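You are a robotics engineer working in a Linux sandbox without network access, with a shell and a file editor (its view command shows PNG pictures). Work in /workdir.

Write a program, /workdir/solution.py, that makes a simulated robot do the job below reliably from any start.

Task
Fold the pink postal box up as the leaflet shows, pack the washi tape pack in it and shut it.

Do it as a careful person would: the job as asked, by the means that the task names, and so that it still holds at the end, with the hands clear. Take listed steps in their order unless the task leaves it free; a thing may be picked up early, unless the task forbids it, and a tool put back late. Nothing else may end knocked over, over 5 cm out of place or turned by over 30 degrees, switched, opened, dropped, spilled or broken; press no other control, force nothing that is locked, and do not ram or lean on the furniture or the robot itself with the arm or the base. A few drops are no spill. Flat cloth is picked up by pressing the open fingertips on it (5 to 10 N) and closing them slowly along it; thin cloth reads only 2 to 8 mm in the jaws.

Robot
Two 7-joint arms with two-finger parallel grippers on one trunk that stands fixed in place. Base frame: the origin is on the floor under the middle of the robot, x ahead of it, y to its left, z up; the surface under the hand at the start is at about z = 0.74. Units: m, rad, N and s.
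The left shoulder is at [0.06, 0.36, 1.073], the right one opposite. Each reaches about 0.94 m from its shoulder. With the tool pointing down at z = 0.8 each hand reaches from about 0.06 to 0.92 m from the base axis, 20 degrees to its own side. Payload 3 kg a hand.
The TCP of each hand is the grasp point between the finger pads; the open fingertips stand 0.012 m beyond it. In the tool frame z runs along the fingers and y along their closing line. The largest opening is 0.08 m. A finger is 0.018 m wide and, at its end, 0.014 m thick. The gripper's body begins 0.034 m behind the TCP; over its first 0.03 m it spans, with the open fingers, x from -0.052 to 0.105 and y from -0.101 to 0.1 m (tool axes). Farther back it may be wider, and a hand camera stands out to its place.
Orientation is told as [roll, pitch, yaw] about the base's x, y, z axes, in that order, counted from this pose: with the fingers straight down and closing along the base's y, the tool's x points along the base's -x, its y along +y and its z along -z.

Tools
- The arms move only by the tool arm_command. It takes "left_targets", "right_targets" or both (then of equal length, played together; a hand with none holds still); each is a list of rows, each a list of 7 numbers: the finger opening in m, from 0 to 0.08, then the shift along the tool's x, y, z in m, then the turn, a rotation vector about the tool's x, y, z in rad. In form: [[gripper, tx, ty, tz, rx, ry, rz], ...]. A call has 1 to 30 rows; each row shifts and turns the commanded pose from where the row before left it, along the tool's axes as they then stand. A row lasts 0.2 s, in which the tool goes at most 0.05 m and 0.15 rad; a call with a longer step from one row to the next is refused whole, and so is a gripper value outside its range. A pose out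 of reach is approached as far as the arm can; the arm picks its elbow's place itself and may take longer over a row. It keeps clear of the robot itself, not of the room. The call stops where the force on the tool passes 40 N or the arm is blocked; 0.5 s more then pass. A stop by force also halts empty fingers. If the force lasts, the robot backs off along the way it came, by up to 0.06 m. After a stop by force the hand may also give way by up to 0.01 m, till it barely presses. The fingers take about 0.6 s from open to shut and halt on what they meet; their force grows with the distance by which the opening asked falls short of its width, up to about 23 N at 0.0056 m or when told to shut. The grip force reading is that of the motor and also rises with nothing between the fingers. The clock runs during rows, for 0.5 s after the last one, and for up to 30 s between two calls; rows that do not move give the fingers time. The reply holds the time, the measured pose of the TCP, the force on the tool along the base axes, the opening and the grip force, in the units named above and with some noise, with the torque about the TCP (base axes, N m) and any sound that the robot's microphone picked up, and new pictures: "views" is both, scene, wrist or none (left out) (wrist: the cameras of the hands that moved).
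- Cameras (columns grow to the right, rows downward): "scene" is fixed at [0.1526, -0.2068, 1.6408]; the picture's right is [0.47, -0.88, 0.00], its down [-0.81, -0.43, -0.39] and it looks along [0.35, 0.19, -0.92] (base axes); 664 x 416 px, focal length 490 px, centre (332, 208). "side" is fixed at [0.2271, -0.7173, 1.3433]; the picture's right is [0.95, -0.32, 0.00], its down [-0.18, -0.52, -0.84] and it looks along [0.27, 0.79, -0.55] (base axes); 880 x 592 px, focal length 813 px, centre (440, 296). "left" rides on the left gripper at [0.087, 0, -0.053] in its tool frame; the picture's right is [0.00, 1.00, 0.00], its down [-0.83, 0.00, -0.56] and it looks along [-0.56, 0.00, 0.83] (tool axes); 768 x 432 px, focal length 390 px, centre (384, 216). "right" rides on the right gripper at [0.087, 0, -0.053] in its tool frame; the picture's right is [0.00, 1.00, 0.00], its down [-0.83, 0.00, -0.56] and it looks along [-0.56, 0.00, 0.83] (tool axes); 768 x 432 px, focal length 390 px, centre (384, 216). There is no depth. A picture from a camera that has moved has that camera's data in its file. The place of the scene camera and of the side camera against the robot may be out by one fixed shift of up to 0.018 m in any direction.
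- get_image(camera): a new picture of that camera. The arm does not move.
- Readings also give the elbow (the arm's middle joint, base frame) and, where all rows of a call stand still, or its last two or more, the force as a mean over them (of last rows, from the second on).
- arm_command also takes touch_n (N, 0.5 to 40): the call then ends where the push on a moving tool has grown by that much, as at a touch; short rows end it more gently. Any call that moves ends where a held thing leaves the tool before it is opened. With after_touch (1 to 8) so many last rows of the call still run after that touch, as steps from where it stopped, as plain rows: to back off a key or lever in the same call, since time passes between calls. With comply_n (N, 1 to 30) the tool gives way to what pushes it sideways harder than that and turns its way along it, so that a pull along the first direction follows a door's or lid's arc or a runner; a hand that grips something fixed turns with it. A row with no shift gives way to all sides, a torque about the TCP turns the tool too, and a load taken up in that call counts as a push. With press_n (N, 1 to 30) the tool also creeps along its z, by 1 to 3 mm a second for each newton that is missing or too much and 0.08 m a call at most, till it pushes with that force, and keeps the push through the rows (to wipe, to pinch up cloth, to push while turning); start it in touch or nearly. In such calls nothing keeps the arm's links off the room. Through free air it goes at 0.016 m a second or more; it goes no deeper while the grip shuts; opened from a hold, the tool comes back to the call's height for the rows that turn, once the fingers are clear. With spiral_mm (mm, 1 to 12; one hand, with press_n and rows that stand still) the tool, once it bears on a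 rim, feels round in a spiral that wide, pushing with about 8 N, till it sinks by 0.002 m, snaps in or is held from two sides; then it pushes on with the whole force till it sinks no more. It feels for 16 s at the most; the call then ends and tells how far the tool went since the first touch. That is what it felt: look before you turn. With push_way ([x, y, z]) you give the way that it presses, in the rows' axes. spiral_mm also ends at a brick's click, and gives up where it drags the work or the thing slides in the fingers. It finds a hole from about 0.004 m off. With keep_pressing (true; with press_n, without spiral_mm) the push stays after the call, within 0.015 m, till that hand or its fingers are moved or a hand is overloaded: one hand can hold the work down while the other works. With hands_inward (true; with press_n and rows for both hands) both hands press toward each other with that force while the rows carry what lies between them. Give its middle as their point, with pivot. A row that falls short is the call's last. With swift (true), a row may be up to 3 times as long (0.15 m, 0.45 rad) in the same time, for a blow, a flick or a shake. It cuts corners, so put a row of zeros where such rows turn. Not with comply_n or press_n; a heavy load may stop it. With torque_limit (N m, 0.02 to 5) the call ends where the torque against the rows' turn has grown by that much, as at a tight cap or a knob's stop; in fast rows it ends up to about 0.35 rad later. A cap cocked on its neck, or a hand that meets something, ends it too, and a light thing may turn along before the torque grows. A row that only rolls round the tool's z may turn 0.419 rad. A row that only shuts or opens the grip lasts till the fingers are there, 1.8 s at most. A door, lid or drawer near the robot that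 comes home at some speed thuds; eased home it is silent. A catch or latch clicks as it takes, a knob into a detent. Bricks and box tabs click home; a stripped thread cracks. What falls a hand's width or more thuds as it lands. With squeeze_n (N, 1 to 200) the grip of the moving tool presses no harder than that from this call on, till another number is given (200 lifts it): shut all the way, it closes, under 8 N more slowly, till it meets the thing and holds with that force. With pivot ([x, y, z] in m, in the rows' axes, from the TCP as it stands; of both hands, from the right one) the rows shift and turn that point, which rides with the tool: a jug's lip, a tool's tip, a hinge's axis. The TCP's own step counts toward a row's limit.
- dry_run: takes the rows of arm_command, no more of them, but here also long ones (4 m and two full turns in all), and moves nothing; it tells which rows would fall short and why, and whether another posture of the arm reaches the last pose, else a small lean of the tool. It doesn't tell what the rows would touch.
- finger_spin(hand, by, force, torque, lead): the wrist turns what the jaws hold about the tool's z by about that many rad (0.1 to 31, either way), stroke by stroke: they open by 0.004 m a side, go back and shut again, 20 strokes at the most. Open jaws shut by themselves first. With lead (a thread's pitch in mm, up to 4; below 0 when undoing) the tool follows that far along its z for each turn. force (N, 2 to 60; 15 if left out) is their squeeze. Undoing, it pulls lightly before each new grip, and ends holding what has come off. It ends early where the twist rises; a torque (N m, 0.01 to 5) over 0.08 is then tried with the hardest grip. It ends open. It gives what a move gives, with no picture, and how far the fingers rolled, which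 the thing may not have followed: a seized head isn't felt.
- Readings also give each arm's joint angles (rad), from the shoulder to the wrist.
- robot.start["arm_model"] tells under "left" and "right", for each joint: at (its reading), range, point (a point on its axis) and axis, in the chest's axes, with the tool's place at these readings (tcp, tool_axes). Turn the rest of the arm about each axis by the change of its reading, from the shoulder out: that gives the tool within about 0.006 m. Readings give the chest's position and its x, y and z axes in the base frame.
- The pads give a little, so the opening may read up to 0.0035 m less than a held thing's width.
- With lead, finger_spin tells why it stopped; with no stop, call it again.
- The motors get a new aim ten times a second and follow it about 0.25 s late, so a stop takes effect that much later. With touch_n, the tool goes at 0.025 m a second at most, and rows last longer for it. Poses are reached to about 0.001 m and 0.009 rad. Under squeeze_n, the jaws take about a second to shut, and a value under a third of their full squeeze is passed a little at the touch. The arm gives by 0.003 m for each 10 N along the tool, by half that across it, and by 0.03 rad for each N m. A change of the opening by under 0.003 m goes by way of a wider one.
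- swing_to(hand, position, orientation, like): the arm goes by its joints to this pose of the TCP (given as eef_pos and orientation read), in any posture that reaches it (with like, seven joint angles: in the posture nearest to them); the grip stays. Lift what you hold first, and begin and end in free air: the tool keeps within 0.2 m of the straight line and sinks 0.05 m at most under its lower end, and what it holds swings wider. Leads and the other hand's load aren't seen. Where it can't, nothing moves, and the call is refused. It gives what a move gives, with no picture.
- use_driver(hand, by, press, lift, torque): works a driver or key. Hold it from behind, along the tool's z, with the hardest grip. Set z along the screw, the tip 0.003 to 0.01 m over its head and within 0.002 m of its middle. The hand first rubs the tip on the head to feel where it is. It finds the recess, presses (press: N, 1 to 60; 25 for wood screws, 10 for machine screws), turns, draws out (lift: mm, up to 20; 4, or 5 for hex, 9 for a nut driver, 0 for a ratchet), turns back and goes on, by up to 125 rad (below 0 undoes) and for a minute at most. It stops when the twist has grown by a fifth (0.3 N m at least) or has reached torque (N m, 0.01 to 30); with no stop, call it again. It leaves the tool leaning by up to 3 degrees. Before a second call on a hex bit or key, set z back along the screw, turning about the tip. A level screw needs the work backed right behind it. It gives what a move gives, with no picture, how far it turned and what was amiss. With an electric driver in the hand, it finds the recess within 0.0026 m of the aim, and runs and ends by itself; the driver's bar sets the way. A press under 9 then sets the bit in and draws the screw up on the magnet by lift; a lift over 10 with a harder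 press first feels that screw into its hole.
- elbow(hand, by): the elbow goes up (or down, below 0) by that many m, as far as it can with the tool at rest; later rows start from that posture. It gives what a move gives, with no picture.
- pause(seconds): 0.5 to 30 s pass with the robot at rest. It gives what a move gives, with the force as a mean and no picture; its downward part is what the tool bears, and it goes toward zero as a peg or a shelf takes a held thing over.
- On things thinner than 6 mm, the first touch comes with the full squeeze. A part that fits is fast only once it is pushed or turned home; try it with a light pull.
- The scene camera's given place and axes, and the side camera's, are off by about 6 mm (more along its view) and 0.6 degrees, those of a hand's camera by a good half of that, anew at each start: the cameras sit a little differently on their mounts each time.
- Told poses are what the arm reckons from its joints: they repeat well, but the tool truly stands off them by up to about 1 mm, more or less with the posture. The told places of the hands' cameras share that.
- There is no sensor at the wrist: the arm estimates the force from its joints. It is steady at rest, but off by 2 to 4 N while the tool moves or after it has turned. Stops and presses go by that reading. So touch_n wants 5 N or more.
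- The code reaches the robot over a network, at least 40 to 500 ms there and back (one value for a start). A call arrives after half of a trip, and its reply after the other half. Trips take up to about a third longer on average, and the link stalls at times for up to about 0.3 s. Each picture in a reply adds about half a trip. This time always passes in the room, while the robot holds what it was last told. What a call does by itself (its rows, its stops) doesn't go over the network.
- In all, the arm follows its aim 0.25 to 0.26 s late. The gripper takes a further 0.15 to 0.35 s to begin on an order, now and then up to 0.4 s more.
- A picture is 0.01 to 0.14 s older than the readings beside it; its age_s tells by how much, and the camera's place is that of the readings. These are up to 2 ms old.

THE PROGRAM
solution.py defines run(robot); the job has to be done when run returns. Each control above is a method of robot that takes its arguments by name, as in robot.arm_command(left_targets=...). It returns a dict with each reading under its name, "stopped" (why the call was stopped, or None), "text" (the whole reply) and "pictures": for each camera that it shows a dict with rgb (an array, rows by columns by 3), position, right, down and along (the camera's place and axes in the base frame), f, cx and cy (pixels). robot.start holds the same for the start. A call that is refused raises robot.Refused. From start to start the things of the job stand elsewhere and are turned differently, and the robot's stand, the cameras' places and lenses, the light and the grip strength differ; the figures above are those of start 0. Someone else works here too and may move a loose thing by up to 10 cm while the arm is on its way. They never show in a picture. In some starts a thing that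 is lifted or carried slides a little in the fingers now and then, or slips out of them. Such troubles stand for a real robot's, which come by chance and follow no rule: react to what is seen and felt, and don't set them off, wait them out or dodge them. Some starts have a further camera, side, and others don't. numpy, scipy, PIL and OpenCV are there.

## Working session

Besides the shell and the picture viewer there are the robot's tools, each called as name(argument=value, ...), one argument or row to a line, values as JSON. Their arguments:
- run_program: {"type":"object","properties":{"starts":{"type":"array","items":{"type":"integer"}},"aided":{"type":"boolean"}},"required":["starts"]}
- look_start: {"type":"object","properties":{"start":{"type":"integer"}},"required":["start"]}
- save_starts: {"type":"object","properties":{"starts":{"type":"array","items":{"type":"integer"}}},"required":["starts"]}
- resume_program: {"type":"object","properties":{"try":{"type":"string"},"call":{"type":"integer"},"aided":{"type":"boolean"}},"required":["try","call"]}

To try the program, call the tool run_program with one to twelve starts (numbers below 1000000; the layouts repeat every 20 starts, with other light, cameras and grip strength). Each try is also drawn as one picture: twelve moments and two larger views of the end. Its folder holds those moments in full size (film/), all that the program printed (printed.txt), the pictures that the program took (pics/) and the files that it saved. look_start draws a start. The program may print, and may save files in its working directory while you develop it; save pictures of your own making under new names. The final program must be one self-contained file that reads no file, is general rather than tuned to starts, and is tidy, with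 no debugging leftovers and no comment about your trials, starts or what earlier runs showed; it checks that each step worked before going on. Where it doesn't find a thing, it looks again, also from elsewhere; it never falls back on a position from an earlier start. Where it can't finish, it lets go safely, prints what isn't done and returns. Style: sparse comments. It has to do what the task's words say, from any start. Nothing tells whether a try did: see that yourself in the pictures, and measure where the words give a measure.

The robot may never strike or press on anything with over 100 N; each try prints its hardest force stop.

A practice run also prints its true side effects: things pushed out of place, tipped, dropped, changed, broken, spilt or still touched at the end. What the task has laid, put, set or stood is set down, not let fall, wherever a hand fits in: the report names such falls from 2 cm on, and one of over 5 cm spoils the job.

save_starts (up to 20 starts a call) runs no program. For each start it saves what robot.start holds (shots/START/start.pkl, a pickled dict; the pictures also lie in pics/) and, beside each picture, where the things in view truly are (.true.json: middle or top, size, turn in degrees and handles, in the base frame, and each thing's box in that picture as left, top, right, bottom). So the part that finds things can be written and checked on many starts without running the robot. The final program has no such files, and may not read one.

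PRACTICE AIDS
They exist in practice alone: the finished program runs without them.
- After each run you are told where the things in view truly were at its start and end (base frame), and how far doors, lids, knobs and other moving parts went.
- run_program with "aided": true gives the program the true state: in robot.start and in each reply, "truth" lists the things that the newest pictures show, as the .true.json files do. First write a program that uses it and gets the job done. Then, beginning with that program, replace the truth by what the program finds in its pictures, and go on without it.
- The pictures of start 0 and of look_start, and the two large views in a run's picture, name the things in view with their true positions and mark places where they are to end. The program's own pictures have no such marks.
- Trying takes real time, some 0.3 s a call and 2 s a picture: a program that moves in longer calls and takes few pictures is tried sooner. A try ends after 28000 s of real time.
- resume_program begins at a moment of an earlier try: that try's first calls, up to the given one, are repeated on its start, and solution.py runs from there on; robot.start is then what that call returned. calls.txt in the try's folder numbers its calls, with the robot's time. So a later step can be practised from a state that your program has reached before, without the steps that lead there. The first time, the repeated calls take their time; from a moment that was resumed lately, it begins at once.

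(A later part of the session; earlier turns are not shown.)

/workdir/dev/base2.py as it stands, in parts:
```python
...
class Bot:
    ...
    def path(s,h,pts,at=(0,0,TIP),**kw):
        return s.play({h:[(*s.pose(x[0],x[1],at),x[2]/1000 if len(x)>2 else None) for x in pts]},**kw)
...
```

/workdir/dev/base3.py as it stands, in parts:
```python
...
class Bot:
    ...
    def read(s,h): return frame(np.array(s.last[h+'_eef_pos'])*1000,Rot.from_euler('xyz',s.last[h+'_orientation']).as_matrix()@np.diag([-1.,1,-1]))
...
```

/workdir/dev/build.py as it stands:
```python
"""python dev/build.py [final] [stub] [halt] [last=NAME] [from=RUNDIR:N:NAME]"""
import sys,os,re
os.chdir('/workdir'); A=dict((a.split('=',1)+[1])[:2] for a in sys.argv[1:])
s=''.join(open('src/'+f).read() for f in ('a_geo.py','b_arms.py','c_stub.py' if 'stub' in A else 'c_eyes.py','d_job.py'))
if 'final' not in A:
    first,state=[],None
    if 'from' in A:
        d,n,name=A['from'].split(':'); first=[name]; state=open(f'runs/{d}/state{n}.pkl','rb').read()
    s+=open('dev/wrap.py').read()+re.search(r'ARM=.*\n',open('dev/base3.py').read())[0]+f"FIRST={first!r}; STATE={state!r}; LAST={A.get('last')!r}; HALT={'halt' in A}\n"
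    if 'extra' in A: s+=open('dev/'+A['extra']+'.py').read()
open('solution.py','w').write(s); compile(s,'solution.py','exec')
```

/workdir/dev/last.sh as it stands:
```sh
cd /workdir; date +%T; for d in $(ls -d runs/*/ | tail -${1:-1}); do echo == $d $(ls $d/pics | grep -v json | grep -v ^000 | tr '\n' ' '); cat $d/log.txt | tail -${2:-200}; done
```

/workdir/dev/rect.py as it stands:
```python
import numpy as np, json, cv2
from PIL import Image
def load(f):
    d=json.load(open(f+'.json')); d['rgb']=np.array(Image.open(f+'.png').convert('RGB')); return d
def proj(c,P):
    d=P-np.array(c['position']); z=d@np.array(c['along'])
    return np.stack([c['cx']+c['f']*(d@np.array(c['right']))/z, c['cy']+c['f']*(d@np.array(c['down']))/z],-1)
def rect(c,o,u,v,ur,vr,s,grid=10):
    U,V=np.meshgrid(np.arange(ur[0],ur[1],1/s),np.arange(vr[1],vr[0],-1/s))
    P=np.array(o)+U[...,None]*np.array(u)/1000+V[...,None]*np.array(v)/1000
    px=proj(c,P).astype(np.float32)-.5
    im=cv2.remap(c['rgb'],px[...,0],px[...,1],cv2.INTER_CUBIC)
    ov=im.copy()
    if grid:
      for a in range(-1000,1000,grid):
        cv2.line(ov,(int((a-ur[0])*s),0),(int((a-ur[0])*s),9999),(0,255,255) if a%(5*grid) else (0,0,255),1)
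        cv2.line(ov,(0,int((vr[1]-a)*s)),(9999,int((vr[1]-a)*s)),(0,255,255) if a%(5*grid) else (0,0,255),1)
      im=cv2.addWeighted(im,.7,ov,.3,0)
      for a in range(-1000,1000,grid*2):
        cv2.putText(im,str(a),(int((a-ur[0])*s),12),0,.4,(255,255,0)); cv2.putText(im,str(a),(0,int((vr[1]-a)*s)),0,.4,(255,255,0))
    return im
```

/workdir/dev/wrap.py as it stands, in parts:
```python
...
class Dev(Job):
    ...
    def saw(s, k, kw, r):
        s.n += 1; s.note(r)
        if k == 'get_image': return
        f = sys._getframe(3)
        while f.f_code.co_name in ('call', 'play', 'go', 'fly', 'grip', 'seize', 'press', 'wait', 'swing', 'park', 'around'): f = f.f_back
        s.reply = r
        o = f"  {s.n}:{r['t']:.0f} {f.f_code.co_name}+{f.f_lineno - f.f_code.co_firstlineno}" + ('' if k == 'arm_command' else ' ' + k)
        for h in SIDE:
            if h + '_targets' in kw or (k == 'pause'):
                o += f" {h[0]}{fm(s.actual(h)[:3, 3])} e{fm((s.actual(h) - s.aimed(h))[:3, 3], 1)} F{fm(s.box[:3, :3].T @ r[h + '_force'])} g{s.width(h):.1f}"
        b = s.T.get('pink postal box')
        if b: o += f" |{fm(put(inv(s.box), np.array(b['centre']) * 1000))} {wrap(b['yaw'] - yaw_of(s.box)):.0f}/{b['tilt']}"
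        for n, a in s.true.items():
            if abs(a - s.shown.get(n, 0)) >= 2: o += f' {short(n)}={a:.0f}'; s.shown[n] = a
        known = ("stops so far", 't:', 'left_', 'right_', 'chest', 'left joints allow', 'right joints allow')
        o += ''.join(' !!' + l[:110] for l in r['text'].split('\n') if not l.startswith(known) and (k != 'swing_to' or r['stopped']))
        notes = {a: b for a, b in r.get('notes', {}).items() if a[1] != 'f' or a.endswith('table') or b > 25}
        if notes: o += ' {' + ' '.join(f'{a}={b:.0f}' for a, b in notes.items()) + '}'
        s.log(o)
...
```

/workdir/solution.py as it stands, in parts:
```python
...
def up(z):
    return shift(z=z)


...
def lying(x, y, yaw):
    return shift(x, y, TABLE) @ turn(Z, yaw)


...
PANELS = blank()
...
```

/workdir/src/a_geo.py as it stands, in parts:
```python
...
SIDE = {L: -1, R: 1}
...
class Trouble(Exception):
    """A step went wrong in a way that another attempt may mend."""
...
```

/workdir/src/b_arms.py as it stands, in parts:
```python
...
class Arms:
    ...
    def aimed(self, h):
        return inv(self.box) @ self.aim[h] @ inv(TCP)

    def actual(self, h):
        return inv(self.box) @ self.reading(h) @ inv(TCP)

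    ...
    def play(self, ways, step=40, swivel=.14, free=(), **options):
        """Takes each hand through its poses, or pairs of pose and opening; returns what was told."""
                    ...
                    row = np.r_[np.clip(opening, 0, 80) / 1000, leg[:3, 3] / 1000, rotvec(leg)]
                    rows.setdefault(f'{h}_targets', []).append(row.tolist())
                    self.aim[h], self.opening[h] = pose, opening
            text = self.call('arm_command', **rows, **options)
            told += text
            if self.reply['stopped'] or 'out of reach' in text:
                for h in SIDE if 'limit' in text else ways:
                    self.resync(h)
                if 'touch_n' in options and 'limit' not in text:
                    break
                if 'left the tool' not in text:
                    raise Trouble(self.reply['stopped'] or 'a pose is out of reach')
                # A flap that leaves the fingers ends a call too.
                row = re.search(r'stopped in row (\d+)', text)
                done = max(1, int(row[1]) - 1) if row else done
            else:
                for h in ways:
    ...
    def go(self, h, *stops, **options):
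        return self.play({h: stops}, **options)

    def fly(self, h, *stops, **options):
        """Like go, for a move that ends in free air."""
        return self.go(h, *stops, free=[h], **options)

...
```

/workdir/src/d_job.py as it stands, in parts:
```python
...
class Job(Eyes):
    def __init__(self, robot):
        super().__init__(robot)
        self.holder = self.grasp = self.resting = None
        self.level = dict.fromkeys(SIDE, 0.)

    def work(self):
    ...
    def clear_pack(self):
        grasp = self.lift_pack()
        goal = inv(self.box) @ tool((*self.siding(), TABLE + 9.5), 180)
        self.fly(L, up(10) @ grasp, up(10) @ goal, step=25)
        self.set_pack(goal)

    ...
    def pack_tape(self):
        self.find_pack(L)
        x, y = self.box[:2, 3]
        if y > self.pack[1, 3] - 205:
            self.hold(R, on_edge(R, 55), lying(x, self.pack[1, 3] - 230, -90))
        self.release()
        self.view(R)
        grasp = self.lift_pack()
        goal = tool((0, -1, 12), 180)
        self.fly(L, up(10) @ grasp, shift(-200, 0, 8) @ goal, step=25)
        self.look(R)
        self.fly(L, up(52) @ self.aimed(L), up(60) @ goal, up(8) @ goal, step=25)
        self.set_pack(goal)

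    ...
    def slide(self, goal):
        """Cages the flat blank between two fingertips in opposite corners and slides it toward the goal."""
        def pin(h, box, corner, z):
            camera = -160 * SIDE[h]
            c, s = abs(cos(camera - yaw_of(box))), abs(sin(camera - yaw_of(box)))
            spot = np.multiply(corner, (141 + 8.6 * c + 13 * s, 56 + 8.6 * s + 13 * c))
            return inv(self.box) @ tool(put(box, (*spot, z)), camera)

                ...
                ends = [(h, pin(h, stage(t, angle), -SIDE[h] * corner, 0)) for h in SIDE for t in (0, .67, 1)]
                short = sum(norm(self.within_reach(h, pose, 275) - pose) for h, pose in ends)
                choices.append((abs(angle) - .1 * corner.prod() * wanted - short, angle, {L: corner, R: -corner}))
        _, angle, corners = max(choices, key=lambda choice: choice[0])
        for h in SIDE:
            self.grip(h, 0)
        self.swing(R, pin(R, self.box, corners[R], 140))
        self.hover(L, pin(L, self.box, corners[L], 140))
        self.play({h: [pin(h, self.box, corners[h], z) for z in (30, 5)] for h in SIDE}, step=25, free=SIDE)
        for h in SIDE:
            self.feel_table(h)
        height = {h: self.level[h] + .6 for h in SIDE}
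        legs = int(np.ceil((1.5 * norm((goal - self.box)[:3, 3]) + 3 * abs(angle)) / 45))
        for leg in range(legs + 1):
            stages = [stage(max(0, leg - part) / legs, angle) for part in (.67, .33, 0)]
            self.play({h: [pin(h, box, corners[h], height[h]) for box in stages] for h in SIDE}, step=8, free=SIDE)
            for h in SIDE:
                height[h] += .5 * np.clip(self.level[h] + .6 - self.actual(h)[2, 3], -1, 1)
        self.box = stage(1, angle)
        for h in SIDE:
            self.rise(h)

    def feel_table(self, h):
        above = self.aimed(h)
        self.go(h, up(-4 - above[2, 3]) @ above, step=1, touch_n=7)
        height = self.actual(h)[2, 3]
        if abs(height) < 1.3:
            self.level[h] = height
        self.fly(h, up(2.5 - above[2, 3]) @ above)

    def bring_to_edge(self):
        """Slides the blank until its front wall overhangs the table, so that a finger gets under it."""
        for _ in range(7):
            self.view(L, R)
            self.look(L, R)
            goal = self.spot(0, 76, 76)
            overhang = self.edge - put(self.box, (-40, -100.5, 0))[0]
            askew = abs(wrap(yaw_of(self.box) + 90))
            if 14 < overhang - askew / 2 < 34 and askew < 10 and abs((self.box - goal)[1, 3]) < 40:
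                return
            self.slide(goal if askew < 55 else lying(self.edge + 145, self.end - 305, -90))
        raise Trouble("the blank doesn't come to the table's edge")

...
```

run_program(
  starts=[16],
  aided=true,
)

```text
start 16: the program ran to its end; ended at 64 s after 44 calls; force stops 1, the hardest at 40 N; side effects: none; picture: runs/058_start16/film.png
truly, at the start (base frame, m): pink postal box middle [0.359, -0.101, 0.741], turned -94.0 degrees; washi tape pack middle [0.578, 0.098, 0.75], turned 55.0 degrees; pink postal box inside top [0.363, -0.101, 0.742], turned -94.0 degrees; pink postal box right back ear middle [0.427, -0.218, 0.741], turned to 0.0 degrees (shut 90.0, open 0.0); pink postal box right lid wing middle [0.507, -0.212, 0.741], turned to 0.0 degrees (shut 90.0, open 0.0); leaflet middle [0.784, -0.115, 0.873], turned -90.0 degrees; pink postal box right inner wall middle [0.347, -0.267, 0.741], turned to 0.0 degrees (shut 90.0, open 0.0); pink postal box right wall top middle [0.349, -0.242, 0.741], turned to 0.0 degrees (shut 90.0, open 0.0); letter peg middle [0.475, -0.5, 0.767], turned -90.0 degrees; pink postal box left lid wing middle [0.522, -0.013, 0.741], turned to 0.0 degrees (shut 90.0, open 0.0); pink postal box right outer wall middle [0.351, -0.215, 0.741], turned to 0.0 degrees (shut 90.0, open 0.0); letter peg middle [0.42, -0.5, 0.767], turned -90.0 degrees; letter peg middle [0.53, -0.5, 0.767], turned -90.0 degrees; letter rack middle [0.475, -0.5, 0.75], turned -90.0 degrees; pink postal box lid middle [0.513, -0.112, 0.741], turned to -0.0 degrees (shut 90.0, open 0.0); pink postal box back wall middle [0.437, -0.106, 0.741], turned to -0.0 degrees (shut 90.0, open 0.0)
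truly, at the end (base frame, m): pink postal box middle [0.359, -0.101, 0.741], turned -94.0 degrees; washi tape pack middle [0.614, 0.127, 0.75], turned 180.0 degrees; pink postal box inside top [0.363, -0.101, 0.742], turned -94.0 degrees; pink postal box left front ear middle [0.292, 0.016, 0.741], turned to -0.0 degrees (shut 90.0, open 0.0); pink postal box right back ear middle [0.427, -0.218, 0.741], turned to 0.0 degrees (shut 90.0, open 0.0); pink postal box right inner wall middle [0.347, -0.267, 0.741], turned to 0.0 degrees (shut 90.0, open 0.0); pink postal box left inner wall middle [0.372, 0.066, 0.741], turned to 0.0 degrees (shut 90.0, open 0.0); pink postal box left wall top middle [0.37, 0.04, 0.741], turned to 0.0 degrees (shut 90.0, open 0.0); pink postal box right wall top middle [0.349, -0.242, 0.741], turned to 0.0 degrees (shut 90.0, open 0.0); pink postal box left outer wall middle [0.368, 0.014, 0.741], turned to 0.0 degrees (shut 90.0, open 0.0); pink postal box right outer wall middle [0.351, -0.215, 0.741], turned to 0.0 degrees (shut 90.0, open 0.0); pink postal box right lid wing middle [0.507, -0.212, 0.741], turned to 0.0 degrees (shut 90.0, open 0.0); pink postal box left back ear middle [0.443, 0.005, 0.741], turned to 0.0 degrees (shut 90.0, open 0.0); pink postal box right front ear middle [0.275, -0.206, 0.741], turned to -0.0 degrees (shut 90.0, open 0.0); pink postal box front wall middle [0.282, -0.095, 0.741], turned to -0.0 degrees (shut 90.0, open 0.0); pink postal box back wall middle [0.437, -0.106, 0.741], turned to -0.0 degrees (shut 90.0, open 0.0)
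truly, parts that move: pink postal box right back ear turns from 90 (shut) to 0 (open) degrees: 0 at the start, 0 to 0 on the way, 0 at the end; pink postal box right lid wing turns from 90 (shut) to 0 (open) degrees: 0 at the start, 0 to 0 on the way, 0 at the end; pink postal box right inner wall turns from 90 (shut) to 0 (open) degrees: 0 at the start, 0 to 0 on the way, 0 at the end; pink postal box right wall top turns from 90 (shut) to 0 (open) degrees: 0 at the start, 0 to 0 on the way, 0 at the end; pink postal box left lid wing turns from 90 (shut) to 0 (open) degrees: 0 at the start, 0 to 0 on the way, 0 at the end; pink postal box right outer wall turns from 90 (shut) to 0 (open) degrees: 0 at the start, 0 to 0 on the way, 0 at the end; pink postal box lid turns from 90 (shut) to 0 (open) degrees: -0 at the start, -0 to -0 on the way, -0 at the end; pink postal box back wall turns from 90 (shut) to 0 (open) degrees: -0 at the start, -0 to -0 on the way, -0 at the end
```

```bash
cd /workdir && sh dev/last.sh | tail -n +20
```

```text
STEP folding the front wall 27 {'box': [359.0, -101.0, -94.0], 'edge': 275, 'end': 175, 'holder': None, 'locked': set()}
  28:45 view+3 swing_to |[0 0 1] 0/0
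  29:46 view+3 swing_to |[0 0 1] 0/0
  33:48 slide+22 l[-200 30 215] e[0.1 0.1 -0.1] F[1 -1 -2] g0.0 |[0 0 1] 0/0
  34:50 slide+22 r[200 30 215] e[0.2 0.1 -0.1] F[0 2 -2] g0.0 |[0 0 1] 0/0
  35:53 slide+23 swing_to |[0 0 1] 0/0
  36:56 hover+3 swing_to |[0 0 1] 0/0
  40:59 slide+25 l[-156 -67 5] e[-0.2 1.3 0.0] F[0 -1 1] g0.0 r[157 69 5] e[0.3 -0.5 0.2] F[-1 1 0] g0.0 |[0 0 1] 0/0
  41:61 feel_table+2 l[-156 -67 0] e[0.1 -0.2 4.4] F[-1 0 1] g0.0 |[0 0 1] 0/0 !!stopped in row 8 (left hand): the force on the tool changed by as much as was asked; the commanded pose now li
  42:62 feel_table+6 l[-156 -67 3] e[0.0 -0.3 0.0] F[-1 0 -1] g0.0 |[0 0 1] 0/0
  43:64 feel_table+2 r[157 69 1] e[0.4 -0.2 4.6] F[0 1 1] g0.0 |[0 0 1] 0/0 !!stopped in row 7 (right hand): the force on the tool passed its limit at 40 N (the readings are from after the
TROUBLE stopped in row 7 (right hand): the force on the tool passed its limit at 40 N (the readings are from after the stop); the commanded pose is now the me
```

```bash
cd /workdir && python - <<'E'
p='src/d_job.py'; s=open(p).read()
s=s.replace('''        self.play({h: [pin(h, self.box, corners[h], z) for z in (30, 5)] for h in SIDE}, step=25, free=SIDE)
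        for h in SIDE:
            self.feel_table(h)
        height = {h: self.level[h] + .6 for h in SIDE}
''','''        self.play({h: [pin(h, self.box, corners[h], z) for z in (30, 4)] for h in SIDE}, step=25, free=SIDE)
        self.play({h: [pin(h, self.box, corners[h], -1.2)] for h in SIDE}, step=.4)
        level = {h: self.actual(h)[2, 3] for h in SIDE}
        if max(level.values()) > 1.4:
            raise Trouble('a fingertip has landed on the card')
        height = {h: level[h] + .6 for h in SIDE}
''')
s=s.replace("self.level[h] + .6 - self","level[h] + .6 - self")
a=s.index("    def feel_table"); b=s.index("    def bring_to_edge")
s=s[:a]+s[b:]
s=s.replace("        self.level = dict.fromkeys(SIDE, 0.)\n","")
open(p,'w').write(s)
E
sed -i 's/{fm(s.actual(h)\[:3, 3\])} e/{fm(s.actual(h)[:3, 3], int(s.actual(h)[2, 3] < 4))} e/' dev/wrap.py
python dev/build.py stub halt
```

```text
(no output)
```

run_program(
  starts=[16],
  aided=true,
)

```text
start 16: the program ran to its end; ended at 38 s after 23 calls; force stops 1, the hardest at 40 N; side effects: none; picture: runs/059_start16/film.png
truly, at the start (base frame, m): pink postal box middle [0.359, -0.101, 0.741], turned -94.0 degrees; washi tape pack middle [0.578, 0.098, 0.75], turned 55.0 degrees; pink postal box inside top [0.363, -0.101, 0.742], turned -94.0 degrees; pink postal box right back ear middle [0.427, -0.218, 0.741], turned to 0.0 degrees (shut 90.0, open 0.0); pink postal box right lid wing middle [0.507, -0.212, 0.741], turned to 0.0 degrees (shut 90.0, open 0.0); leaflet middle [0.784, -0.115, 0.873], turned -90.0 degrees; pink postal box right inner wall middle [0.347, -0.267, 0.741], turned to 0.0 degrees (shut 90.0, open 0.0); pink postal box right wall top middle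 [0.349, -0.242, 0.741], turned to 0.0 degrees (shut 90.0, open 0.0); letter peg middle [0.475, -0.5, 0.767], turned -90.0 degrees; pink postal box left lid wing middle [0.522, -0.013, 0.741], turned to 0.0 degrees (shut 90.0, open 0.0); pink postal box right outer wall middle [0.351, -0.215, 0.741], turned to 0.0 degrees (shut 90.0, open 0.0); letter peg middle [0.42, -0.5, 0.767], turned -90.0 degrees; letter peg middle [0.53, -0.5, 0.767], turned -90.0 degrees; letter rack middle [0.475, -0.5, 0.75], turned -90.0 degrees; pink postal box lid middle [0.513, -0.112, 0.741], turned to -0.0 degrees (shut 90.0, open 0.0); pink postal box back wall middle [0.437, -0.106, 0.741], turned to -0.0 degrees (shut 90.0, open 0.0)
truly, at the end (base frame, m): pink postal box middle [0.359, -0.101, 0.741], turned -94.0 degrees; washi tape pack middle [0.616, 0.136, 0.75], turned -180.0 degrees; pink postal box inside top [0.363, -0.101, 0.742], turned -94.0 degrees; pink postal box left lid wing middle [0.522, -0.013, 0.741], turned to 0.0 degrees (shut 90.0, open 0.0); pink postal box left back ear middle [0.443, 0.005, 0.741], turned to 0.0 degrees (shut 90.0, open 0.0); letter peg middle [0.475, -0.5, 0.767], turned -90.0 degrees; letter peg middle [0.53, -0.5, 0.767], turned -90.0 degrees; letter rack middle [0.475, -0.5, 0.75], turned -90.0 degrees; pink postal box tuck flap middle [0.586, -0.118, 0.741], turned to -0.0 degrees (shut 90.0, open 0.0); pink postal box left inner wall middle [0.372, 0.066, 0.741], turned to 0.0 degrees (shut 90.0, open 0.0); pink postal box left wall top middle [0.37, 0.04, 0.741], turned to 0.0 degrees (shut 90.0, open 0.0); pink postal box lid middle [0.513, -0.112, 0.741], turned to -0.0 degrees (shut 90.0, open 0.0); pink postal box left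 outer wall middle [0.368, 0.014, 0.741], turned to 0.0 degrees (shut 90.0, open 0.0); pink postal box right inner wall middle [0.347, -0.267, 0.741], turned to 0.0 degrees (shut 90.0, open 0.0); pink postal box right wall top middle [0.349, -0.242, 0.741], turned to 0.0 degrees (shut 90.0, open 0.0); pink postal box right back ear middle [0.427, -0.218, 0.741], turned to 0.0 degrees (shut 90.0, open 0.0)
truly, parts that move: pink postal box right back ear turns from 90 (shut) to 0 (open) degrees: 0 at the start, 0 to 0 on the way, 0 at the end; pink postal box right lid wing turns from 90 (shut) to 0 (open) degrees: 0 at the start, 0 to 0 on the way, 0 at the end; pink postal box right inner wall turns from 90 (shut) to 0 (open) degrees: 0 at the start, 0 to 0 on the way, 0 at the end; pink postal box right wall top turns from 90 (shut) to 0 (open) degrees: 0 at the start, 0 to 0 on the way, 0 at the end; pink postal box left lid wing turns from 90 (shut) to 0 (open) degrees: 0 at the start, 0 to 0 on the way, 0 at the end; pink postal box right outer wall turns from 90 (shut) to 0 (open) degrees: 0 at the start, 0 to 0 on the way, 0 at the end; pink postal box lid turns from 90 (shut) to 0 (open) degrees: -0 at the start, -0 to -0 on the way, -0 at the end; pink postal box back wall turns from 90 (shut) to 0 (open) degrees: -0 at the start, -0 to -0 on the way, -0 at the end
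```

```bash
cd /workdir && sh dev/last.sh | tail -n +26
```

```text
(no output)
```

```bash
cd /workdir && sh dev/last.sh 1 7; sed -n 13,19p runs/058_start16/log.txt
```

```text
02:38:42
== runs/059_start16/ 003_scene.png 004_scene.png 008_scene.png 009_left.png 010_right.png 014_scene.png 015_left.png 016_right.png 021_scene.png 022_left.png 027_side.png
STEP moving the pack aside 15 {'box': [359.0, -101.0, -94.0], 'edge': 275, 'end': 175, 'holder': None, 'locked': set()}
  16:26 lift_pack+5 l[-112 -93 235] e[-0.1 0.2 0.0] F[0 -1 0] g75.0 |[0 0 1] 0/0
  17:29 lift_pack+7 swing_to |[0 0 1] 0/0
  20:31 lift_pack+11 l[-213 205 10] e[0.6 0.0 -0.1] F[-1 -2 0] g75.0 |[0 0 1] 0/0
  21:33 lift_pack+12 l[-214 205 10] e[-0.4 -0.1 0.0] F[0 -1 -1] g43.2 |[0 0 1] 0/0
  22:38 clear_pack+3 l[-246 241 21] e[-0.7 1.1 1.1] F[0 -1 -1] g3.7 |[0 0 1] 0/0 !!stopped in row 17 (left hand): the force on the tool passed its limit at 40 N (the readings are from after the
TROUBLE stopped in row 17 (left hand): the force on the tool passed its limit at 40 N (the readings are from after the stop); the commanded pose is now the me
  21:33 lift_pack+12 l[-213 205 10] e[0.1 0.0 0.1] F[-1 -1 0] g43.2 |[0 0 1] 0/0
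  22:37 clear_pack+3 l[-245 239 20] e[-0.1 -0.5 0.9] F[0 -1 -1] g43.2 |[0 0 1] 0/0
  23:38 set_pack+1 l[-245 239 11] e[0.1 0.0 1.1] F[0 -1 0] g43.2 |[0 0 1] 0/0
  24:40 set_pack+2 l[-245 240 11] e[0.2 0.1 1.1] F[0 -1 0] g52.2 |[0 0 1] 0/0
  25:41 set_pack+3 l[-246 240 160] e[-0.7 0.1 0.5] F[1 -1 -1] g52.2 |[0 0 1] 0/0
STEP folding the front wall 27 {'box': [359.0, -101.0, -94.0], 'edge': 275, 'end': 175, 'holder': None, 'locked': set()}
  28:45 view+3 swing_to |[0 0 1] 0/0
```

View /workdir/runs/059_start16/film.png

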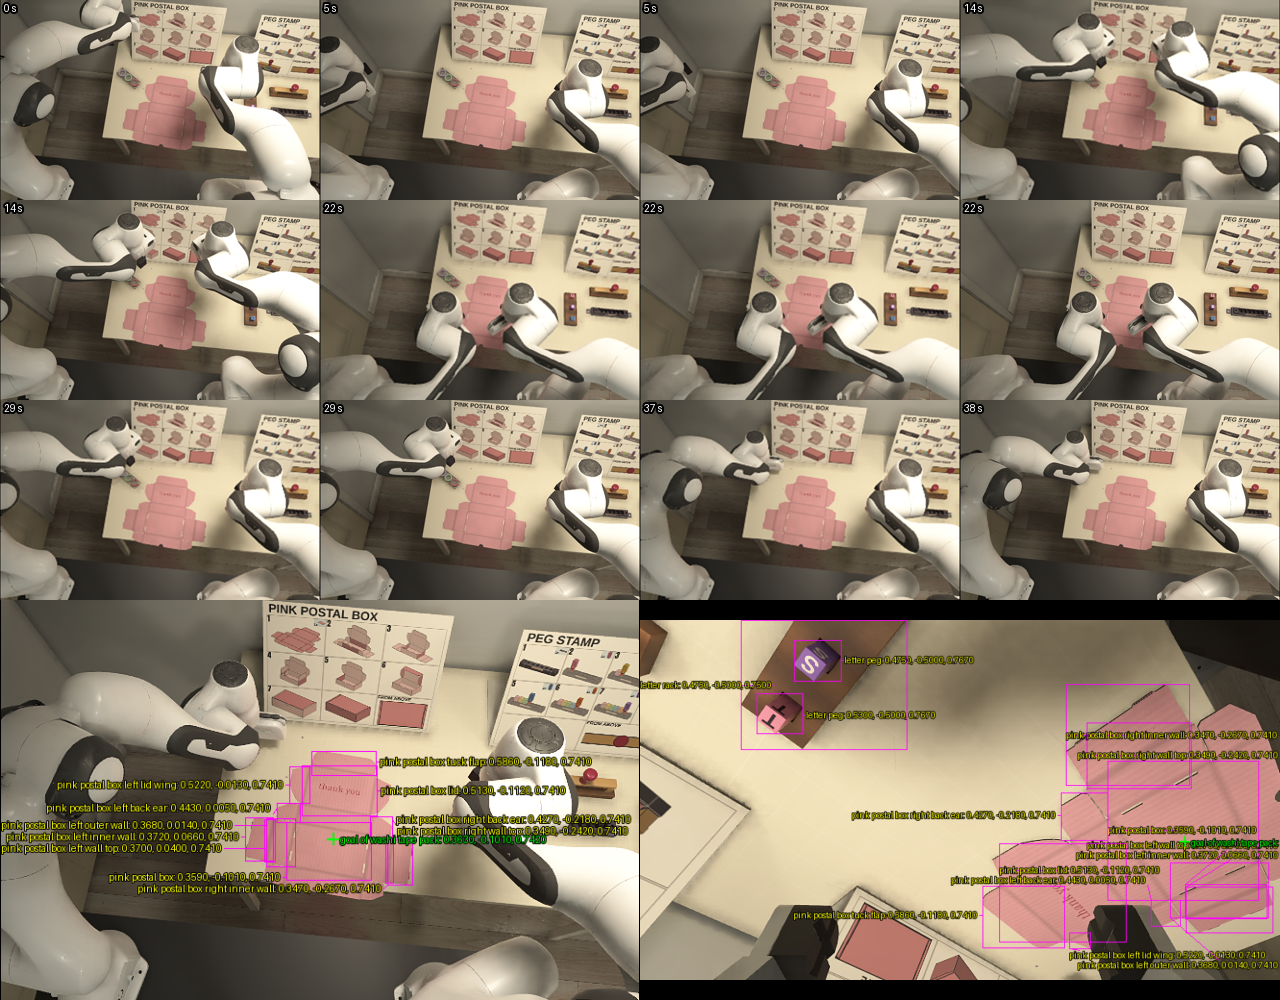

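```bash
cd /workdir && sed -i 's/self.fly(L, up(10) @ grasp, up(10) @ goal, step=25)/self.fly(L, up(14) @ grasp, up(14) @ goal, step=25)/; s/self.fly(L, up(10) @ grasp, shift(-200, 0, 8) @ goal, step=25)/self.fly(L, up(14) @ grasp, shift(-200, 0, 12) @ goal, step=25)/' src/d_job.py && python dev/build.py stub halt
```

```text
(no output)
```

run_program(
  starts=[16],
  aided=true,
)

```text
start 16: the program ran to its end; ended at 89 s after 60 calls; force stops 1, the hardest at 40 N; side effects: none; picture: runs/060_start16/film.png
truly, at the start (base frame, m): pink postal box middle [0.359, -0.101, 0.741], turned -94.0 degrees; washi tape pack middle [0.578, 0.098, 0.75], turned 55.0 degrees; pink postal box inside top [0.363, -0.101, 0.742], turned -94.0 degrees; pink postal box right back ear middle [0.427, -0.218, 0.741], turned to 0.0 degrees (shut 90.0, open 0.0); pink postal box right lid wing middle [0.507, -0.212, 0.741], turned to 0.0 degrees (shut 90.0, open 0.0); leaflet middle [0.784, -0.115, 0.873], turned -90.0 degrees; pink postal box right inner wall middle [0.347, -0.267, 0.741], turned to 0.0 degrees (shut 90.0, open 0.0); pink postal box right wall top middle [0.349, -0.242, 0.741], turned to 0.0 degrees (shut 90.0, open 0.0); letter peg middle [0.475, -0.5, 0.767], turned -90.0 degrees; pink postal box left lid wing middle [0.522, -0.013, 0.741], turned to 0.0 degrees (shut 90.0, open 0.0); pink postal box right outer wall middle [0.351, -0.215, 0.741], turned to 0.0 degrees (shut 90.0, open 0.0); letter peg middle [0.42, -0.5, 0.767], turned -90.0 degrees; letter peg middle [0.53, -0.5, 0.767], turned -90.0 degrees; letter rack middle [0.475, -0.5, 0.75], turned -90.0 degrees; pink postal box lid middle [0.513, -0.112, 0.741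], turned to -0.0 degrees (shut 90.0, open 0.0); pink postal box back wall middle [0.437, -0.106, 0.741], turned to -0.0 degrees (shut 90.0, open 0.0)
truly, at the end (base frame, m): pink postal box middle [0.358, -0.094, 0.741], turned -93.0 degrees; washi tape pack middle [0.614, 0.127, 0.75], turned -180.0 degrees; pink postal box inside top [0.362, -0.095, 0.742], turned -93.0 degrees; pink postal box right back ear middle [0.428, -0.209, 0.741], turned to 0.3 degrees (shut 90.0, open 0.0); pink postal box left front ear middle [0.287, 0.021, 0.741], turned to 0.9 degrees (shut 90.0, open 0.0); pink postal box left inner wall middle [0.366, 0.073, 0.741], turned to -0.0 degrees (shut 90.0, open 0.0); pink postal box left wall top middle [0.365, 0.047, 0.741], turned to -0.0 degrees (shut 90.0, open 0.0); pink postal box right inner wall middle [0.35, -0.261, 0.741], turned to -0.0 degrees (shut 90.0, open 0.0); pink postal box right wall top middle [0.351, -0.236, 0.741], turned to -0.0 degrees (shut 90.0, open 0.0); pink postal box left outer wall middle [0.363, 0.02, 0.741], turned to 0.0 degrees (shut 90.0, open 0.0); pink postal box right outer wall middle [0.352, -0.209, 0.741], turned to 0.0 degrees (shut 90.0, open 0.0); pink postal box right lid wing middle [0.509, -0.202, 0.741], turned to 0.0 degrees (shut 90.0, open 0.0); pink postal box left back ear middle [0.439, 0.013, 0.741], turned to 0.0 degrees (shut 90.0, open 0.0); pink postal box right front ear middle [0.277, -0.202, 0.741], turned to 0.0 degrees (shut 90.0, open 0.0); pink postal box back wall middle [0.435, -0.098, 0.741], turned to -0.0 degrees (shut 90.0, open 0.0); pink postal box front wall middle [0.281, -0.091, 0.741], turned to -0.0 degrees (shut 90.0, open 0.0)
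truly, parts that move: pink postal box right back ear turns from 90 (shut) to 0 (open) degrees: 0 at the start, 0 to 0.3 on the way, 0.3 at the end; pink postal box right lid wing turns from 90 (shut) to 0 (open) degrees: 0 at the start, 0 to 0 on the way, 0 at the end; pink postal box right inner wall turns from 90 (shut) to 0 (open) degrees: 0 at the start, 0 to 0 on the way, -0 at the end; pink postal box right wall top turns from 90 (shut) to 0 (open) degrees: 0 at the start, 0 to 0 on the way, -0 at the end; pink postal box left lid wing turns from 90 (shut) to 0 (open) degrees: 0 at the start, 0 to 0 on the way, 0 at the end; pink postal box right outer wall turns from 90 (shut) to 0 (open) degrees: 0 at the start, 0 to 0 on the way, 0 at the end; pink postal box lid turns from 90 (shut) to 0 (open) degrees: -0 at the start, -0 to -0 on the way, 0 at the end; pink postal box back wall turns from 90 (shut) to 0 (open) degrees: -0 at the start, -0 to -0 on the way, -0 at the end
```

```bash
cd /workdir && sh dev/last.sh | tail -n +26
```

```text
  36:56 hover+3 swing_to |[0 0 1] 0/0
  40:59 slide+25 l[-156 -68 4] e[-0.1 -0.2 0.0] F[0 -2 1] g0.0 r[157 70 4] e[0.6 0.4 0.1] F[-1 1 1] g0.0 |[0 0 1] 0/0
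  41:62 slide+26 l[-156.4 -68.2 0.5] e[-0.6 -0.3 1.7] F[-2 -2 7] g0.0 r[157.0 69.4 0.5] e[0.6 0.3 1.7] F[1 0 6] g0.0 |[0 0 1] 0/0
  42:64 slide+34 l[-156.4 -68.3 0.5] e[-0.6 -0.4 -0.6] F[-1 -2 1] g0.0 r[157.0 69.4 0.5] e[0.6 0.3 -0.6] F[0 1 0] g0.0 |[0 0 1] 0/0
  43:65 slide+34 l[-156.9 -87.8 1.4] e[-0.4 -0.1 0.0] F[0 -2 0] g0.0 r[145.9 71.1 1.5] e[0.4 0.2 0.1] F[0 1 0] g0.0 |[-6 -1 1] 1/0
  44:67 rise+2 l[-156 -68 132] e[0.3 0.3 0.2] F[1 -1 -2] g0.0 |[-1 7 1] -3/0
  45:69 rise+2 r[157 68 131] e[1.2 -0.1 -0.6] F[0 1 0] g0.0 |[-1 7 1] -3/0
  46:72 view+3 swing_to |[-1 7 1] -3/0
  47:75 view+3 swing_to |[-1 7 1] -3/0
  51:76 slide+22 l[-200 13 215] e[-0.1 -0.1 -0.2] F[0 -1 -2] g0.0 |[0 0 1] 0/0
  52:77 slide+22 r[200 34 215] e[0.0 0.1 0.1] F[0 2 -1] g0.0 |[0 0 1] 0/0
  53:81 slide+23 swing_to |[0 0 1] 0/0
  54:84 hover+3 swing_to |[0 0 1] 0/0
  58:86 slide+25 l[-155.5 -66.6 3.6] e[0.5 1.4 -0.4] F[1 0 0] g0.0 r[157.0 68.5 3.6] e[0.7 -0.4 -0.4] F[0 1 -1] g0.0 |[0 0 1] 0/0
  59:89 slide+26 l[-155.3 -66.9 1.4] e[0.7 1.1 2.6] F[-1 -1 -1] g0.0 r[155.8 68.6 0.6] e[-0.5 -0.4 1.8] F[0 2 0] g0.0 |[0 0 1] 0/0 !!stopped in row 9 (right hand): the force on the tool passed its limit at 40 N (the readings are from after the
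TROUBLE stopped in row 9 (right hand): the force on the tool passed its limit at 40 N (the readings are from after the stop); the commanded pose is now the me
```

```bash
cd /workdir && ls runs/060_start16; cat runs/060_start16/printed.txt | tail; python - <<'E'
import pickle
L=pickle.load(open('runs/060_start16/looks.pkl','rb'))
print(L[-1]['reply']['text'])
E
grep -h "40 N" runs/*/log.txt | cut -c1-220 | head -30
```

```text
calls.txt
film
film.png
log.txt
looks.pkl
pics
printed.txt
solution.py
state0.pkl
state15.pkl
state27.pkl
t: 83.7
left_eef_pos: [0.2977, 0.0656, 0.892]
left_orientation: [0.002, 0.004, -0.349]
left_force: [0.1, -0.7, -0.3]
left_torque: [-0.07, -0.03, 0.05]
left_grip_width: 0.0
left_finger_force: 24.1
left_joint angles: [-1.117, 0.367, 1.89, 2.756, -0.637, 0.609, 0.993]
left_elbow: [0.1699, 0.4061, 1.3772]
right_eef_pos: [0.4189, -0.2539, 0.8926]
right_orientation: [0.0, 0.0, 0.347]
right_force: [0.8, 1.1, 0.0]
right_torque: [-0.26, 0.09, -0.22]
right_grip_width: 0.0
right_finger_force: 24.5
right_joint angles: [-0.654, -0.279, 1.035, 2.787, 0.473, 0.55, -0.394]
right_elbow: [0.0661, -0.2751, 1.3879]
chest position: [0.0001, 0.0001, 1.0732]
chest axes: [[1.0, 0.0, 0.0], [0.0, 1.0, 0.0], [0.0, 0.0, 1.0]]
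[8] z3 r[230.2 -59.9 3.4] e[0. 0. 0.] F[-1.5 1.1 -0.6] g6.0 |box[0. 0. 1.] -97/0 !!stops so far: 1, the hardest at 40 N !!stopped in row 1 (right hand): the force on the tool passed its limit at 40 N (the readings are fr
[9] z2 r[230.2 -60. 3.3] e[0.2 0. 1.3] F[-0.3 -1.1 7.6] g0.0 |box[0. 0. 1.] -97/0 !!stops so far: 1, the hardest at 40 N
[10] z1 r[230.2 -60. 3.3] e[0.2 0. 2.3] F[ 0.1 -2.6 10. ] g0.0 |box[0. 0. 1.] -97/0 !!stops so far: 1, the hardest at 40 N
[11] z0 r[230.2 -60. 3.3] e[0.2 0. 3.3] F[ 0.1 -2.8 13.2] g0.0 |box[0. 0. 1.] -97/0 !!stops so far: 1, the hardest at 40 N
[12] z-1 r[230.2 -60. 3.3] e[0.2 0. 4.3] F[ 0.3 -3.4 15.9] g0.0 |box[0. 0. 1.] -97/0 !!stops so far: 1, the hardest at 40 N
[13] z-2 r[230.2 -60. 3.3] e[0.2 0. 5.3] F[ 0.2 -4.2 19.4] g0.0 |box[0. 0. 1.] -97/0 !!stops so far: 1, the hardest at 40 N
[16] r[229.8 -60.1 60. ] e[-0.2 -0.1 0. ] F[-2.6 1.2 -0.8] g40.0 |box[0. 0. 1.] -97/0 !!stops so far: 1, the hardest at 40 N
[19] l[-59.7 19.8 99.6] e[ 0.4 -0.2 -0.4] F[-0.4 -1. 0.9] g29.9 |box[0. 0. 1.] -97/0 !!stops so far: 1, the hardest at 40 N
[20] z10 l[-59.8 19.8 11.2] e[ 0.3 -0.2 1.2] F[0.7 1.8 1.6] g29.9 |box[0. 0. 1.] -97/0 !!stops so far: 1, the hardest at 40 N
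[21] z5 l[-60. 19.8 9.6] e[ 0.1 -0.2 4.6] F[-0.6 -1.9 13.4] g29.9 |box[0. 0. 1.] -97/0 !!stops so far: 1, the hardest at 40 N
[22] z3 l[-60. 19.8 9.6] e[ 0.1 -0.2 6.6] F[-1. -2.7 16. ] g29.9 |box[0. 0. 1.] -97/0 !!stops so far: 1, the hardest at 40 N
[23] z1 l[-60. 19.8 9.5] e[ 0.1 -0.2 8.5] F[-1.3 -4.2 20.8] g29.9 |box[0. 0. 1.] -97/0 !!stops so far: 1, the hardest at 40 N
[24] z-1 l[-60. 19.9 9.4] e[ 0.1 -0.1 10.4] F[-1.9 -5.5 25.4] g29.9 |box[0. 0. 1.] -97/0 !!stops so far: 1, the hardest at 40 N
[26] r[ 50.1 -87. 31.2] e[ 0.1 -0.9 -0.5] F[-1.4 0.3 2. ] g40.0 |box[0. 0. 1.] -97/0 !!stops so far: 1, the hardest at 40 N
[27] r[ 50.4 -85.5 5.9] e[0. 0. 0.] F[-1.4 0.8 0.1] g40.0 |box[0. 0. 1.] -97/0 !!stops so far: 2, the hardest at 40 N !!stopped in row 3 (right hand): the force on the tool passed its limit at 40 N (the readings are from
[27] pic right side |box[0. 0. 1.] -97/0 !!stops so far: 2, the hardest at 40 N !!stopped in row 3 (right hand): the force on the tool passed its limit at 40 N (the readings are from after the stop); the commanded pose i
[29] r[ 50.4 -85.1 5.6] e[ 0.3 -1.9 2.4] F[ 0.1 -5.3 10.4] g40.6 |box[0. 0. 1.] -97/0 !!stops so far: 2, the hardest at 40 N
[30] r[ 50.2 -85. 5.8] e[ 0.2 -3.8 2.6] F[ -1.3 -11.2 10.2] g41.1 |box[0. 0. 1.] -97/0 !!stops so far: 2, the hardest at 40 N
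[31] r[ 50.2 -82.5 5.8] e[ 0.2 -2.3 2.6] F[-2.1 -8.4 18.2] g41.1 |box[0. 0. 1.] -97/0 !!stops so far: 2, the hardest at 40 N
[32] r[ 50.1 -82.4 5.8] e[ 0.1 -3.3 2.6] F[ -1.7 -10.6 10.6] g41.1 |box[0. 0. 1.] -97/0 !!stops so far: 2, the hardest at 40 N
[32] a5 r[ 50.3 -79.2 6.9] e[ 0.3 -0.3 -0.3] F[-1.5 -2.4 0.8] g40.3 |box[1. 2. 1.] -96/0 !!stops so far: 2, the hardest at 40 N
[33] a10 r[ 49.6 -78.5 11.6] e[-0.4 -0.2 0.5] F[-1.1 0.9 0.5] g40.0 |box[1. 2. 1.] -96/0 !!stops so far: 2, the hardest at 40 N
[34] a20 r[ 50.4 -76.3 18.7] e[ 0.4 -0. -0.1] F[-0. 0.4 0.6] g40.0 |box[1. 2. 1.] -96/0 !!stops so far: 2, the hardest at 40 N
[35] a30 r[ 50.3 -73.2 26. ] e[ 0.3 -0.3 0. ] F[-1.2 -0.4 1.8] g40.0 |box[1. 2. 1.] -96/0 !!stops so far: 2, the hardest at 40 N
[35] pic right side |box[1. 2. 1.] -96/0 !!stops so far: 2, the hardest at 40 N
[46] top40 r[ 52.4 -103. 19.8] e[0. 0. 0.] F[-2. 1.1 1.2] g0.0 |box[-2. 7. 1.] -93/0 F=5 !!stopped in row 17 (left hand): the force on the tool passed its limit at 40 N (the readings are from after the
[53] r[ 50.1 -114.6 0.7] e[0. 0. 0.] F[-2. 1.3 1.3] g0.0 |box[-1. 6. 1.] -91/0 F=4 !!stopped in row 7 (right hand): the force on the tool passed its limit at 40 N (the readings are from after the
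[84] top130 r[ 0.2 -44.5 32.5] e[0. 0. 0.] F[ 0.9 -0.6 2.8] g50.0 |box[ 0. 24. 16.] -102/12 F=69 B=8 lid=4 lw=1 !!stopped in row 21 (left hand): the force on the tool passed its limit at 40 N (the readings are from after
[20] r[ 6.5 40.3 4.5] e[0. 0. 0.] F[ 0.7 0.7 -0.1] g80.0 |box[4. 1. 1.] -99/0 !!stopped in row 4 (right hand): the force on the tool passed its limit at 40 N (the readings are from after the stop); the commanded pose is 
[42] l[-320.6 -22.8 221.5] e[0. 0. 0.] F[ 2. -1. -0.1] g0.0 |box[-0. 1. 1.] -102/0 !!stopped in row 3 (right hand): the force on the tool passed its limit at 40 N (the readings are from after the stop); the commanded pos
```

```bash
cd /workdir && python - <<'E'
p='src/b_arms.py'; s=open(p).read()
s=s.replace("if 'touch_n' in options and 'limit' not in text:","if 'touch_n' in options:")
open(p,'w').write(s)
p='src/d_job.py'; s=open(p).read()
s=s.replace('''        self.play({h: [pin(h, self.box, corners[h], -1.2)] for h in SIDE}, step=.4)
        level = {h: self.actual(h)[2, 3] for h in SIDE}
        if max(level.values()) > 1.4:
''','''        level = {h: self.feel(h) for h in SIDE}
        if max(level.values()) > 1.5:
''')
s=s.replace('''    def bring_to_edge''','''    def feel(self, h):
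        above = self.aimed(h)
        self.go(h, up(-1.5 - above[2, 3]) @ above, step=.4, touch_n=7)
        level = self.actual(h)[2, 3]
        self.fly(h, above)
        return level

    def bring_to_edge''')
s=s.replace("def pin(h, box, corner, z):","def pin(h, box, corner, z, slack=4):")
s=s.replace("(141 + 8.6 * c + 13 * s, 56 + 8.6 * s + 13 * c))","(137 + slack + 8.6 * c + 13 * s, 52 + slack + 8.6 * s + 13 * c))")
s=s.replace("[pin(h, box, corners[h], height[h]) for box in stages]","[pin(h, box, corners[h], height[h], 0) for box in stages]")
open(p,'w').write(s)
E
python dev/build.py stub halt; cat > /tmp/v.py <<'E'
import sys,pickle; sys.path[:0]=['/workdir','/workdir/dev']
from solution import *
from rect import load,rect
d='runs/060_start16/'; Ls=pickle.load(open(d+'looks.pkl','rb'))
import glob
b=Ls[2]['T']['pink postal box']; B=lying(b['centre'][0]*1000,b['centre'][1]*1000,b['yaw']); print(b)
c=load(d+'pics/015_left'); im=rect(c,B[:3,3]/1000+(0,0,.002),B[:3,0],B[:3,1],(-210,210),(-115,260),3,0)
for n,(_,_,_,o) in PANELS.items(): cv2.polylines(im,[np.int32([((u+210)*3,(260-v)*3) for u,v in o])],True,(0,0,255),1)
cv2.imwrite('pics/m.png',im[...,::-1])
E
python /tmp/v.py
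```

```text
{'name': 'pink postal box', 'centre': [0.359, -0.101, 0.741], 'size': [0.181, 0.107, 0.002], 'yaw': -94.0, 'tilt': 0, 'foot_top_z': [0.74, 0.742]}
```

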